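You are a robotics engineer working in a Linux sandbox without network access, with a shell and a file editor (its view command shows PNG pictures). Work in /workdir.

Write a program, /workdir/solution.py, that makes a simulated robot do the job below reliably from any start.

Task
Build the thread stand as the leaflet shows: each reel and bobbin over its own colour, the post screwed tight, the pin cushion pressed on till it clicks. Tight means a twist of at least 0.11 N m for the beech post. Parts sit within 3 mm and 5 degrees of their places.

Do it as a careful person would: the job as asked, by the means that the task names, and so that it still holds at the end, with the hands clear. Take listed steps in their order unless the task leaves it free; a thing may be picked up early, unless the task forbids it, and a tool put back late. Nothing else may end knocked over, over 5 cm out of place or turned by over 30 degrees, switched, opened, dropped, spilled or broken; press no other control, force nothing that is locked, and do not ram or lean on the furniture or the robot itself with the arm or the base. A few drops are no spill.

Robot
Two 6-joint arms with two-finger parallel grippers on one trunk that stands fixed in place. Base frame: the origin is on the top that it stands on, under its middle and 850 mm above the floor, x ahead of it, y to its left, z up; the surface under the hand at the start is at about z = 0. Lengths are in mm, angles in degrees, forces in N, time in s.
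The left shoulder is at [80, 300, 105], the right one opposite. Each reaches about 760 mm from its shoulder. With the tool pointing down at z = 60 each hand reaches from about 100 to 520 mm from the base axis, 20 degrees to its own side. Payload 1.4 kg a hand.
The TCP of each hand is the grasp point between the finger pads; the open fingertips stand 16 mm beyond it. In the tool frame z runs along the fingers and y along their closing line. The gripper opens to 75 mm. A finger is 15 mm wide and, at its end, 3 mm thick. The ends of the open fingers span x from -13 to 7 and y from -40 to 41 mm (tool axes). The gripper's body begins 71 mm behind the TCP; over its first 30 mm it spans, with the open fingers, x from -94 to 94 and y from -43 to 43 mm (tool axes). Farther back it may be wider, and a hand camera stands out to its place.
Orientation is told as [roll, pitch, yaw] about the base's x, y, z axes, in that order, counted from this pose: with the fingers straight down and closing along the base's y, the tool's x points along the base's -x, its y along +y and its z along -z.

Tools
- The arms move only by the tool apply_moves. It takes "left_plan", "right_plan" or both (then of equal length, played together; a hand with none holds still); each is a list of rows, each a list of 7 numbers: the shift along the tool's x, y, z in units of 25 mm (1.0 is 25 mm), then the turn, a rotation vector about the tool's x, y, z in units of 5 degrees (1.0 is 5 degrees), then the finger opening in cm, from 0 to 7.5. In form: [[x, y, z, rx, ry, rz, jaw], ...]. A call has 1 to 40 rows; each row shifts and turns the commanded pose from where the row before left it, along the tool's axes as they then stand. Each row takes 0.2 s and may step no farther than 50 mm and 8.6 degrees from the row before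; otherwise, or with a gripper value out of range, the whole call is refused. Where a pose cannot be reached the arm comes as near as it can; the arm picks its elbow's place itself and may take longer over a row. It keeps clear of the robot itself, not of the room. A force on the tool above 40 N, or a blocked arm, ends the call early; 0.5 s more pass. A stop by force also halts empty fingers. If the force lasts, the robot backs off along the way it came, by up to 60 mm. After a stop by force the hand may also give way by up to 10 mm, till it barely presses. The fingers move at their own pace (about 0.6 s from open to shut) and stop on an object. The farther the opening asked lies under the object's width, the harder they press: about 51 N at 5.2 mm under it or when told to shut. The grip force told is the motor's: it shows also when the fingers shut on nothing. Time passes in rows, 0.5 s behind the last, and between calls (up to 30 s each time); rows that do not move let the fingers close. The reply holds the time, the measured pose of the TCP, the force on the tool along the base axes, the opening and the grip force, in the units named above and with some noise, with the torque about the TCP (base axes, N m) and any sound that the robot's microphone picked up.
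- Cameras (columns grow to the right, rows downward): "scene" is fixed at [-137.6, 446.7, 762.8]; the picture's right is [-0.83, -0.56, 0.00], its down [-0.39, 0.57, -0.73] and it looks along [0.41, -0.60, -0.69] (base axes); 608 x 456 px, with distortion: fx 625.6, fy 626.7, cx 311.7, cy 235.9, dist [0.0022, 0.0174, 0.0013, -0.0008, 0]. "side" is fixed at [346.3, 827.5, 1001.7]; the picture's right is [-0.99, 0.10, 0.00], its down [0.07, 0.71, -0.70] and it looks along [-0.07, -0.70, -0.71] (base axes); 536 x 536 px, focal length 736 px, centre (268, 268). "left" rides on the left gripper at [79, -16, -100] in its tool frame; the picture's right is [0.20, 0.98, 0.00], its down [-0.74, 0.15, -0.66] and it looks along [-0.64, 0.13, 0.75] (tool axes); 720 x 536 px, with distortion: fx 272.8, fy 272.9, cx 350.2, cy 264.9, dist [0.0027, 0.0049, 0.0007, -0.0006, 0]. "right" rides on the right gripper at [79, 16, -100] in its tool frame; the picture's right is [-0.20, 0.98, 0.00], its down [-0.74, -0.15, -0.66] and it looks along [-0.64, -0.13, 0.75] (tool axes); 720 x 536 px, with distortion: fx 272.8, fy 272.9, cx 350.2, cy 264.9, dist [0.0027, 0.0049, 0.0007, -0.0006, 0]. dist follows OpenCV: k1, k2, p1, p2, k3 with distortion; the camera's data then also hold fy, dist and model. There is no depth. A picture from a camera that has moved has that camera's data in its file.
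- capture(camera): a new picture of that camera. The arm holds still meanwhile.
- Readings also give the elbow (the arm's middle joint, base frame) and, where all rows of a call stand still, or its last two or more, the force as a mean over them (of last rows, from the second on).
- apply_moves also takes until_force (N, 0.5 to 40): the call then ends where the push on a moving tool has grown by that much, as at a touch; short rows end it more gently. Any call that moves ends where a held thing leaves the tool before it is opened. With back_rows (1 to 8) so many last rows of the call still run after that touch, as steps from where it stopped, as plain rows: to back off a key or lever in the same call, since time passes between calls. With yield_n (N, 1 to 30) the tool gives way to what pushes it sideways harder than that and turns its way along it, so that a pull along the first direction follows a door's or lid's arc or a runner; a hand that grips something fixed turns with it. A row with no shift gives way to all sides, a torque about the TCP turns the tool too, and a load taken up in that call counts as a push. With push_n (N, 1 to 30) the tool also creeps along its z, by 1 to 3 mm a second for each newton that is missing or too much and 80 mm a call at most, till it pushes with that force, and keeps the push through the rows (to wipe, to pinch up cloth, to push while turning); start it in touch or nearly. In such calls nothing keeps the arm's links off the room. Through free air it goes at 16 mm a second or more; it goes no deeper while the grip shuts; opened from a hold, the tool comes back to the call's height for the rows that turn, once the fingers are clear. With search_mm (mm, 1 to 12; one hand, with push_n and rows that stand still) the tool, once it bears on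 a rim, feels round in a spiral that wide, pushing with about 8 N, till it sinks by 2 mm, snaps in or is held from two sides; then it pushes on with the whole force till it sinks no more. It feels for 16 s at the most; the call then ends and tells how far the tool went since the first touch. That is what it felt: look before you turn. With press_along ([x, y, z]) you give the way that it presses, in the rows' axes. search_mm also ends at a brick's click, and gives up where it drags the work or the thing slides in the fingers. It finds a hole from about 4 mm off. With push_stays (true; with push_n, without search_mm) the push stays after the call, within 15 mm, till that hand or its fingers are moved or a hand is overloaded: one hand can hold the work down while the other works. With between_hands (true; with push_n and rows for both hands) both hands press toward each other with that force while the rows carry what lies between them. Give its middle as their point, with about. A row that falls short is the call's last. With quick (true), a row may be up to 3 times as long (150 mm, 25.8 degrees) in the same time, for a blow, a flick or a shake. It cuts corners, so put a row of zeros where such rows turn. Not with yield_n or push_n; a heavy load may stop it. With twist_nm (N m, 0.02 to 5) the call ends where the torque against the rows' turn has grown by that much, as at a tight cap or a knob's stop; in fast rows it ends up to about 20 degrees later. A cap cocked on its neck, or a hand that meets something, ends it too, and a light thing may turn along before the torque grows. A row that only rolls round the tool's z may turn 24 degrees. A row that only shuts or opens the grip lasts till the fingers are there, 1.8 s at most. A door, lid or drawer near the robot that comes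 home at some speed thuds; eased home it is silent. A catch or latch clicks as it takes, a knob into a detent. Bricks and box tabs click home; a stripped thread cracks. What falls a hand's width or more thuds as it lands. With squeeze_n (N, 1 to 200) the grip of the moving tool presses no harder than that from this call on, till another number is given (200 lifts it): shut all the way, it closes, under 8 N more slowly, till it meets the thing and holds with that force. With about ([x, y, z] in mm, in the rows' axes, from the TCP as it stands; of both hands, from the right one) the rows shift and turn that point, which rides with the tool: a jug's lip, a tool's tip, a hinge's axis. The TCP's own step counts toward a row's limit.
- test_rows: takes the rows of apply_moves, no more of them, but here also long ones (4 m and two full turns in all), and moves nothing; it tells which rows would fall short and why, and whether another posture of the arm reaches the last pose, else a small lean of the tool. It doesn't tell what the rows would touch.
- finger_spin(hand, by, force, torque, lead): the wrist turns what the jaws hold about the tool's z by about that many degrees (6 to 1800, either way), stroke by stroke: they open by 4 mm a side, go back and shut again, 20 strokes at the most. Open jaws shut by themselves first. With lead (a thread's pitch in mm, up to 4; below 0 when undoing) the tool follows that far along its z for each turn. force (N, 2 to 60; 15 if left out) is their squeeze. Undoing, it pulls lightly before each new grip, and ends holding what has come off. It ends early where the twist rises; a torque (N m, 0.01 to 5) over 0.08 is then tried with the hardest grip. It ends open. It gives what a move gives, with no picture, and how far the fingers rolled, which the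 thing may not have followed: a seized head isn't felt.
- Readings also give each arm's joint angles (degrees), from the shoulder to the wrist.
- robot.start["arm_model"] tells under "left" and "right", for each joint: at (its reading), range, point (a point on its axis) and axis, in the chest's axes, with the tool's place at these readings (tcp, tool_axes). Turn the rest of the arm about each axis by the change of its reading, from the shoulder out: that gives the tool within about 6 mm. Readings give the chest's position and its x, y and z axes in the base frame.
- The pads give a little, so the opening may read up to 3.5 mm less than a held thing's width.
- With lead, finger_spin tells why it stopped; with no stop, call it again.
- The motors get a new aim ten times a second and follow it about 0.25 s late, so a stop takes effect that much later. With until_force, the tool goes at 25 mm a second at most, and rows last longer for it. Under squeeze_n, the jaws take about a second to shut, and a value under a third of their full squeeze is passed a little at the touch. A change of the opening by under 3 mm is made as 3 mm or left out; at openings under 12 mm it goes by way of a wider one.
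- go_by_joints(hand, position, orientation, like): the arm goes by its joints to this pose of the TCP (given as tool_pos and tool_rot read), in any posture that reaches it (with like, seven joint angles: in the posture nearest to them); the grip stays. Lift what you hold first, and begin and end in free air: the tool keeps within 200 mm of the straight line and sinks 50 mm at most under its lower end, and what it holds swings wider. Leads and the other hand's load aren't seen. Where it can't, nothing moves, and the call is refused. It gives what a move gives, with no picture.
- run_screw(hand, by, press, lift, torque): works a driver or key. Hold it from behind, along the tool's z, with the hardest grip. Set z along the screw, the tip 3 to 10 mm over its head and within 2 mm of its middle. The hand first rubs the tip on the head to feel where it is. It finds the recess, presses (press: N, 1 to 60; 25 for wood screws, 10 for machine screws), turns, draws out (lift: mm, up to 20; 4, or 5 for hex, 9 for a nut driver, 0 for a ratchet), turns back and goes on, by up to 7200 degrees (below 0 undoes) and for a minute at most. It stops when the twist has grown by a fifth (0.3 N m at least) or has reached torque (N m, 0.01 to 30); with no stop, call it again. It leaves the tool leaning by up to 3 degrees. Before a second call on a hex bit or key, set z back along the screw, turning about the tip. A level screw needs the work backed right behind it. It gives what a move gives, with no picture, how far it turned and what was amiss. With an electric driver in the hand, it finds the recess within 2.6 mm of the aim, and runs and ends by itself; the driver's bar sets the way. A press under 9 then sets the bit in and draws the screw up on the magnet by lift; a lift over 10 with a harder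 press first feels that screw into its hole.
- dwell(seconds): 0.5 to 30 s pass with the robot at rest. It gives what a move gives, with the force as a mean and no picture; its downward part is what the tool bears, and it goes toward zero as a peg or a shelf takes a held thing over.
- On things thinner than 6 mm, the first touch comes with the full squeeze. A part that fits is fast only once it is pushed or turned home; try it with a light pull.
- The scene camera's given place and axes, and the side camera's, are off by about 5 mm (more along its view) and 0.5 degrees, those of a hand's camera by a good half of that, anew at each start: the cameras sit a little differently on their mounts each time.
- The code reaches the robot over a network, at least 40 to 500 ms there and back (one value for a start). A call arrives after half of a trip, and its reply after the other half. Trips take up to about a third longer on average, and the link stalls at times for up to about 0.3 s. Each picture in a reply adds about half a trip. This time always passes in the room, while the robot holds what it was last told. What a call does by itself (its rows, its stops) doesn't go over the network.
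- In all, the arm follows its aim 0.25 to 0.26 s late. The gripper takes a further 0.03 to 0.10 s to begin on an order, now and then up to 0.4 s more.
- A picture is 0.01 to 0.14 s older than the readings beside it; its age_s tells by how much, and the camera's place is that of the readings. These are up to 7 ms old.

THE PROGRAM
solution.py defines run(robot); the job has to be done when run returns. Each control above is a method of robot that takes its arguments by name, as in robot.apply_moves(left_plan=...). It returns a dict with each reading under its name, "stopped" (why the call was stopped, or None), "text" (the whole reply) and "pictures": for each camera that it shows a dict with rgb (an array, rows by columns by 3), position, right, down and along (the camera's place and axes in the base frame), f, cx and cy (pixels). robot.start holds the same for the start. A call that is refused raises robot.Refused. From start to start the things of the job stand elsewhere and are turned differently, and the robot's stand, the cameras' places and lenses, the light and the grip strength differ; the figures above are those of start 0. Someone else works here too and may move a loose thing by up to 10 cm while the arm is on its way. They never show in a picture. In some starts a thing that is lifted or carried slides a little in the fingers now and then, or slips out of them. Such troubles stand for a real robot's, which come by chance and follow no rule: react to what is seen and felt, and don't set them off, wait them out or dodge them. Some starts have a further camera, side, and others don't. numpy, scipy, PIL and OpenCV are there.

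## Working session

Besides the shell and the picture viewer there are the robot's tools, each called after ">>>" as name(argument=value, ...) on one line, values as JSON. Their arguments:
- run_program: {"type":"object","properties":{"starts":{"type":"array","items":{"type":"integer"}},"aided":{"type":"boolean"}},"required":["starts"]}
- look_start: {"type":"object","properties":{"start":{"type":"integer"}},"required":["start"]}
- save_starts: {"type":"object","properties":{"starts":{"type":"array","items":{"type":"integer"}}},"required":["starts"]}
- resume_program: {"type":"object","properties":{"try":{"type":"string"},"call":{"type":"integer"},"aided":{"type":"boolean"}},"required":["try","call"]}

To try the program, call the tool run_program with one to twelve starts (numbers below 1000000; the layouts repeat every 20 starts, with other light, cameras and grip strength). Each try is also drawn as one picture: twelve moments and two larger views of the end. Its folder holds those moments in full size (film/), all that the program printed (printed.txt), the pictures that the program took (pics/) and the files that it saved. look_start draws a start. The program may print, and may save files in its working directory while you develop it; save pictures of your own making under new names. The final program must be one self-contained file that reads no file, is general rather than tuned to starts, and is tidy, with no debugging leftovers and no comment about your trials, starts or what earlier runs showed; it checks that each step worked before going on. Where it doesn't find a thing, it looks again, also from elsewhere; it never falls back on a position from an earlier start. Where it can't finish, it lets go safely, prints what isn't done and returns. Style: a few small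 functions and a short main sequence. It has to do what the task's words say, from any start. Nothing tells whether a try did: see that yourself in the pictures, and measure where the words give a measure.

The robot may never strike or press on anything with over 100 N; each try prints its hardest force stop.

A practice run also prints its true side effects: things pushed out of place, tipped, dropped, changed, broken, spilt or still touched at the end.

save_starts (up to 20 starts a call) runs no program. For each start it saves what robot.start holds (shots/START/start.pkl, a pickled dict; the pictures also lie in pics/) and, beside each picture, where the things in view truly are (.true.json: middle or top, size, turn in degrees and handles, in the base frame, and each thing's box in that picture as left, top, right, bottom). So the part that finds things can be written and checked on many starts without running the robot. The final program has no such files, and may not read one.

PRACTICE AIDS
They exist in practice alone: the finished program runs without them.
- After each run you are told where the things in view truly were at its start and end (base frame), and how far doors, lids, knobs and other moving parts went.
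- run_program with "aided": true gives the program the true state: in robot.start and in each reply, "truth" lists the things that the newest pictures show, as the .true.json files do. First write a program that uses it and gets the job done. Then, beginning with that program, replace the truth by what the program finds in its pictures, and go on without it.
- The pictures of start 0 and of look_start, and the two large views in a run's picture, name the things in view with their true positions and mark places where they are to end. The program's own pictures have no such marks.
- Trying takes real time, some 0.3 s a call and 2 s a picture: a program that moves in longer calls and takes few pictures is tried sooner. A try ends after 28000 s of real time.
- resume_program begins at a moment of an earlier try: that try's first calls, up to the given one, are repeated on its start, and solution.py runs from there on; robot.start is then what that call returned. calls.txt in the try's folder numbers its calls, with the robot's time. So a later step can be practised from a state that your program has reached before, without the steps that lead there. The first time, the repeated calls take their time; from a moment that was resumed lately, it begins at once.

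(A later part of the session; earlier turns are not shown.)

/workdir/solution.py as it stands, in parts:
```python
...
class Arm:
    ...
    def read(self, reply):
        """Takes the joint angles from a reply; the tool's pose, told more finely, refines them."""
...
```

View /workdir/v/m1.png

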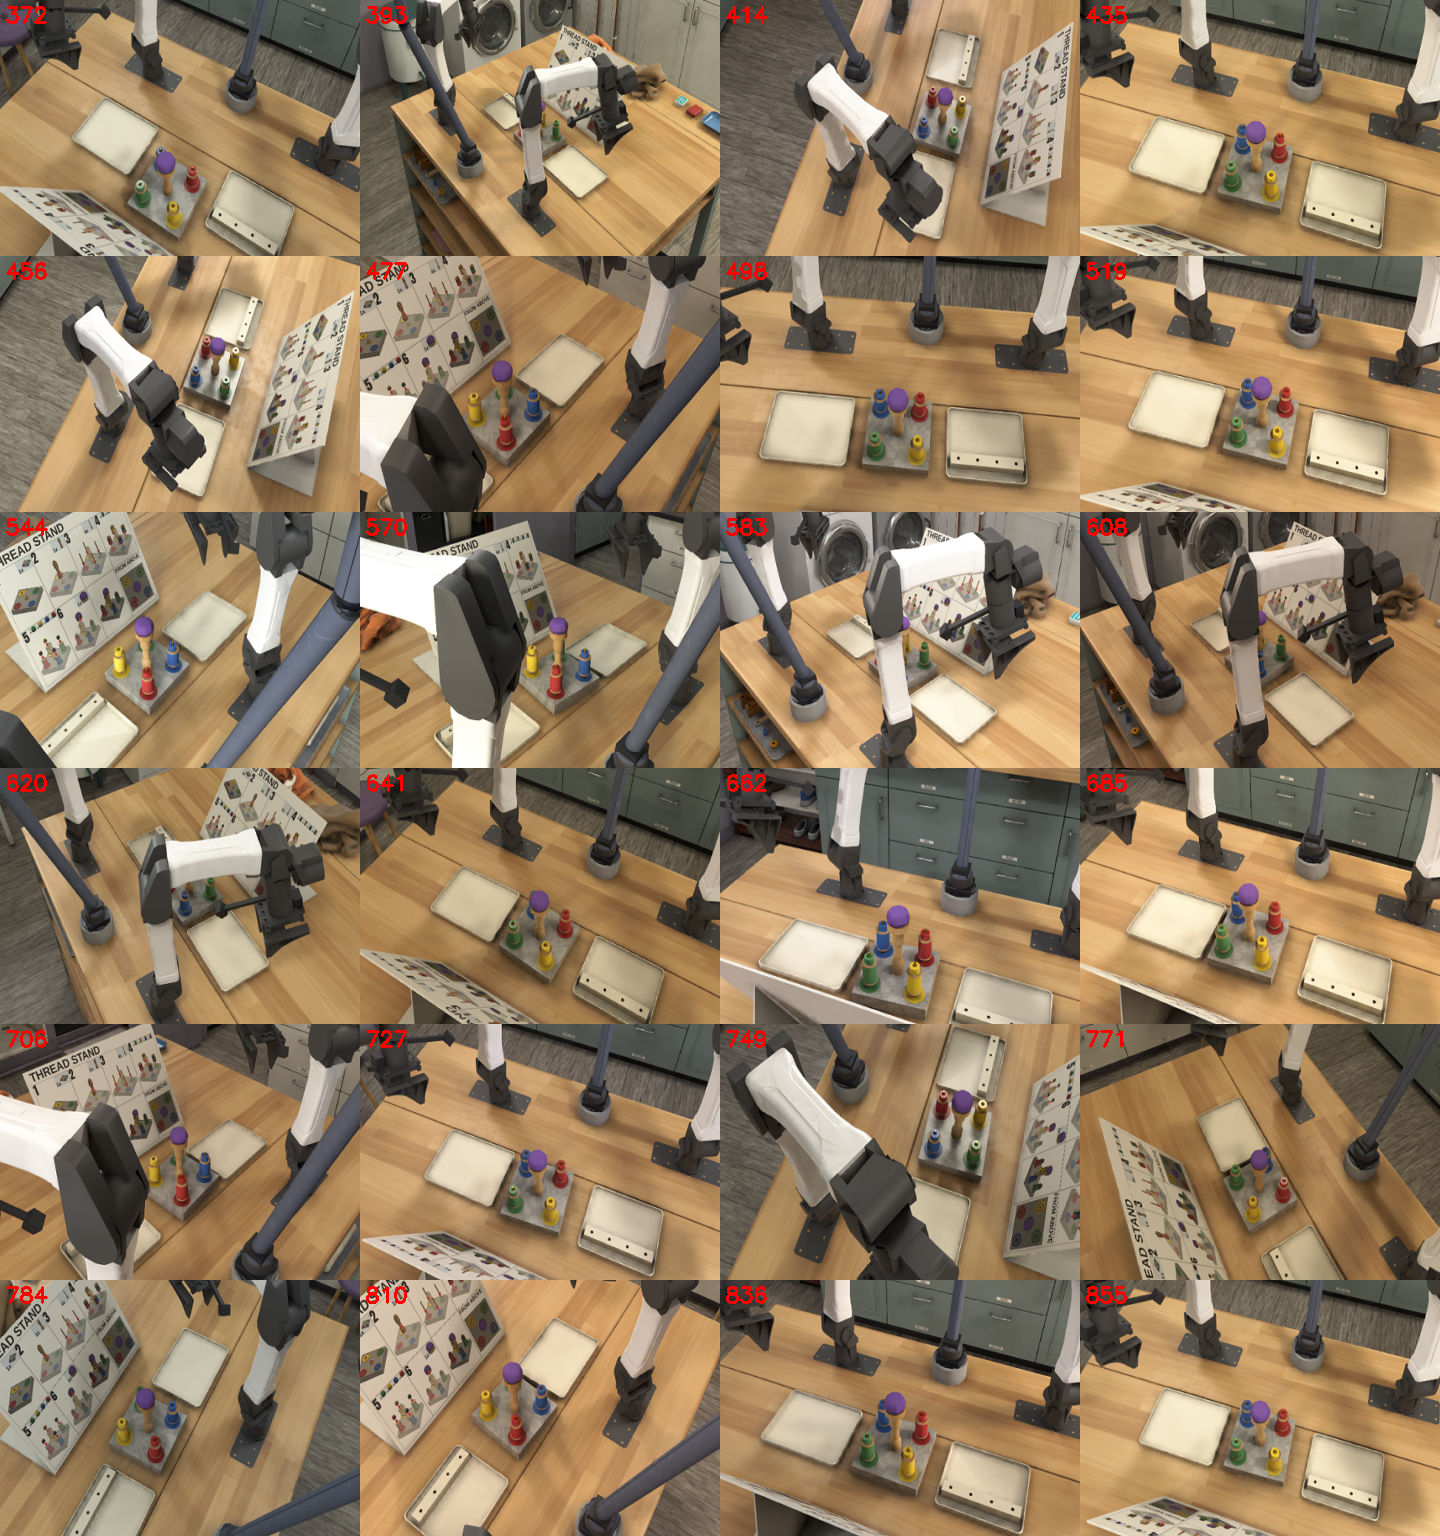

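View /workdir/v/m2.png

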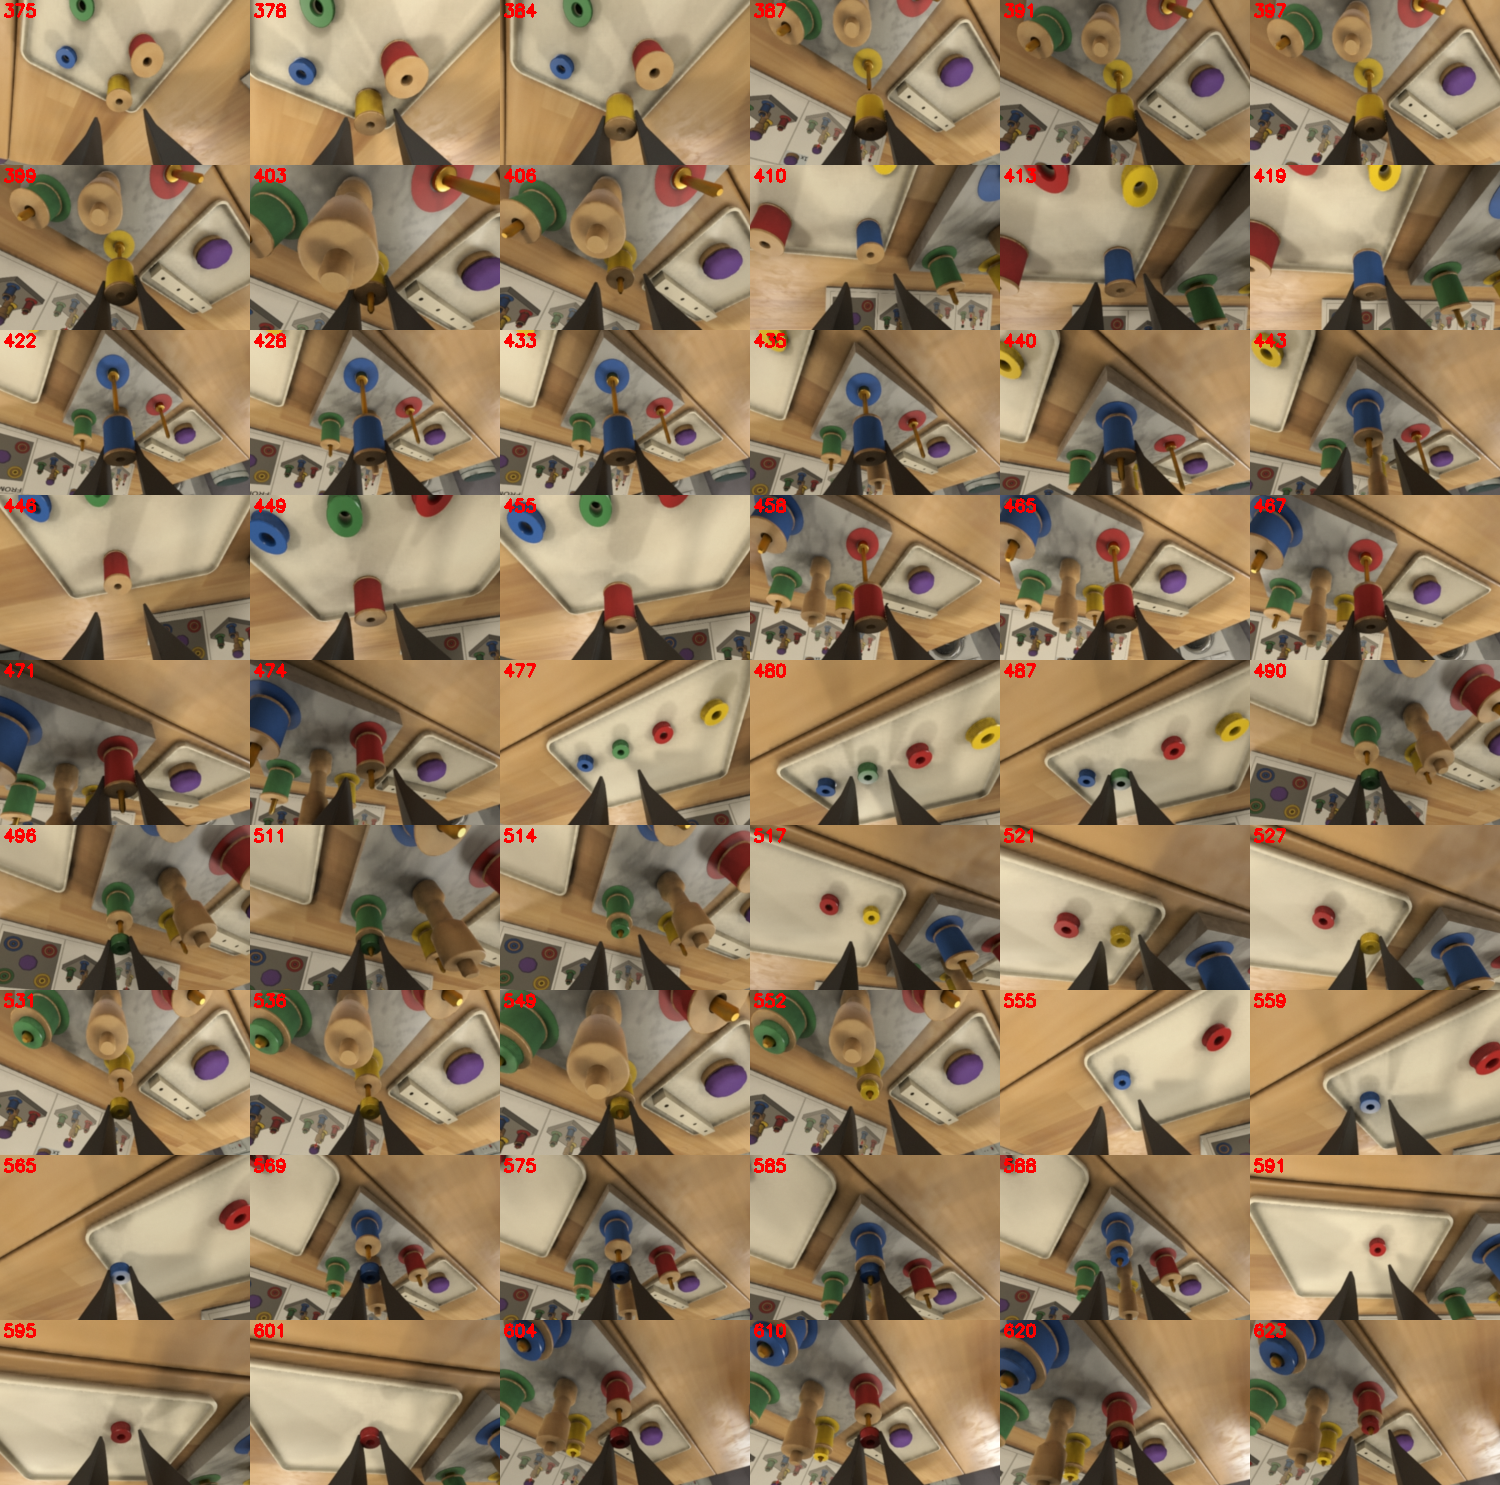

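```bash
cd /workdir && md5sum solution.py final_candidate_1.txt && wc -l solution.py && python3 -c "import ast;ast.parse(open('solution.py').read());print('parses')" && grep -nE "open\(|pickle|truth|imwrite|\.save\(|json" solution.py | head; tail -n 60 solution.py
```

```text
4d588f73e9f42921ccbff7965c4e5a67  solution.py
4d588f73e9f42921ccbff7965c4e5a67  final_candidate_1.txt
1406 solution.py
parses

def free_hand(bench):
    """Opens a hand that has lost its part, or whose part is safe on its seat."""
    for arm in bench.arms:
        arm.relax()
    arm = bench.holder
    if arm and (not holds_on(arm) or is_started(bench, arm, bench.steps_left[0], SAFE)):
        let_go(arm)


def look_round(bench, attempt):
    """Finds the foot anew, and the loose parts too if no hand holds one."""
    views = []
    for arm in bench.arms:
        for T in [] if arm.held else overview_poses(arm, attempt):
            travel(bench, arm, T, 75.0)
            views.append(arm.look())
    bench.find_stand(views)
    if not bench.holder:
        bench.find_loose_parts(views)


def clear_hands(bench):
    """Sets down what a hand still holds, and takes both hands aside."""
    free_hand(bench)
    if bench.holder:
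        put_back(bench, bench.holder)
    for arm in bench.arms:
        travel(bench, arm, overview_pose(arm, *PARKED))


def persist(name, work):
    """Calls work(attempt) until it succeeds, a few times at the most; tells whether it did."""
    for attempt in range(ATTEMPTS):
        try:
            work(attempt)
            return True
        except Failed as why:
            print(f"{name}: {why}")
    return False


def do_step(bench, step, attempt):
    if attempt:
        free_hand(bench)
        look_round(bench, attempt - 1)
    mount(bench, step)


def run(robot):
    bench = Bench(robot)
    if persist("survey", bench.survey):
        for step in STEPS:
            if not persist(step.name, lambda attempt: do_step(bench, step, attempt)):
                break
        persist("clearing the hands", lambda attempt: clear_hands(bench))
    if bench.steps_left:
        print("Not done:", ", ".join(step.name for step in bench.steps_left))
    else:
        print("The thread stand is built.")
```

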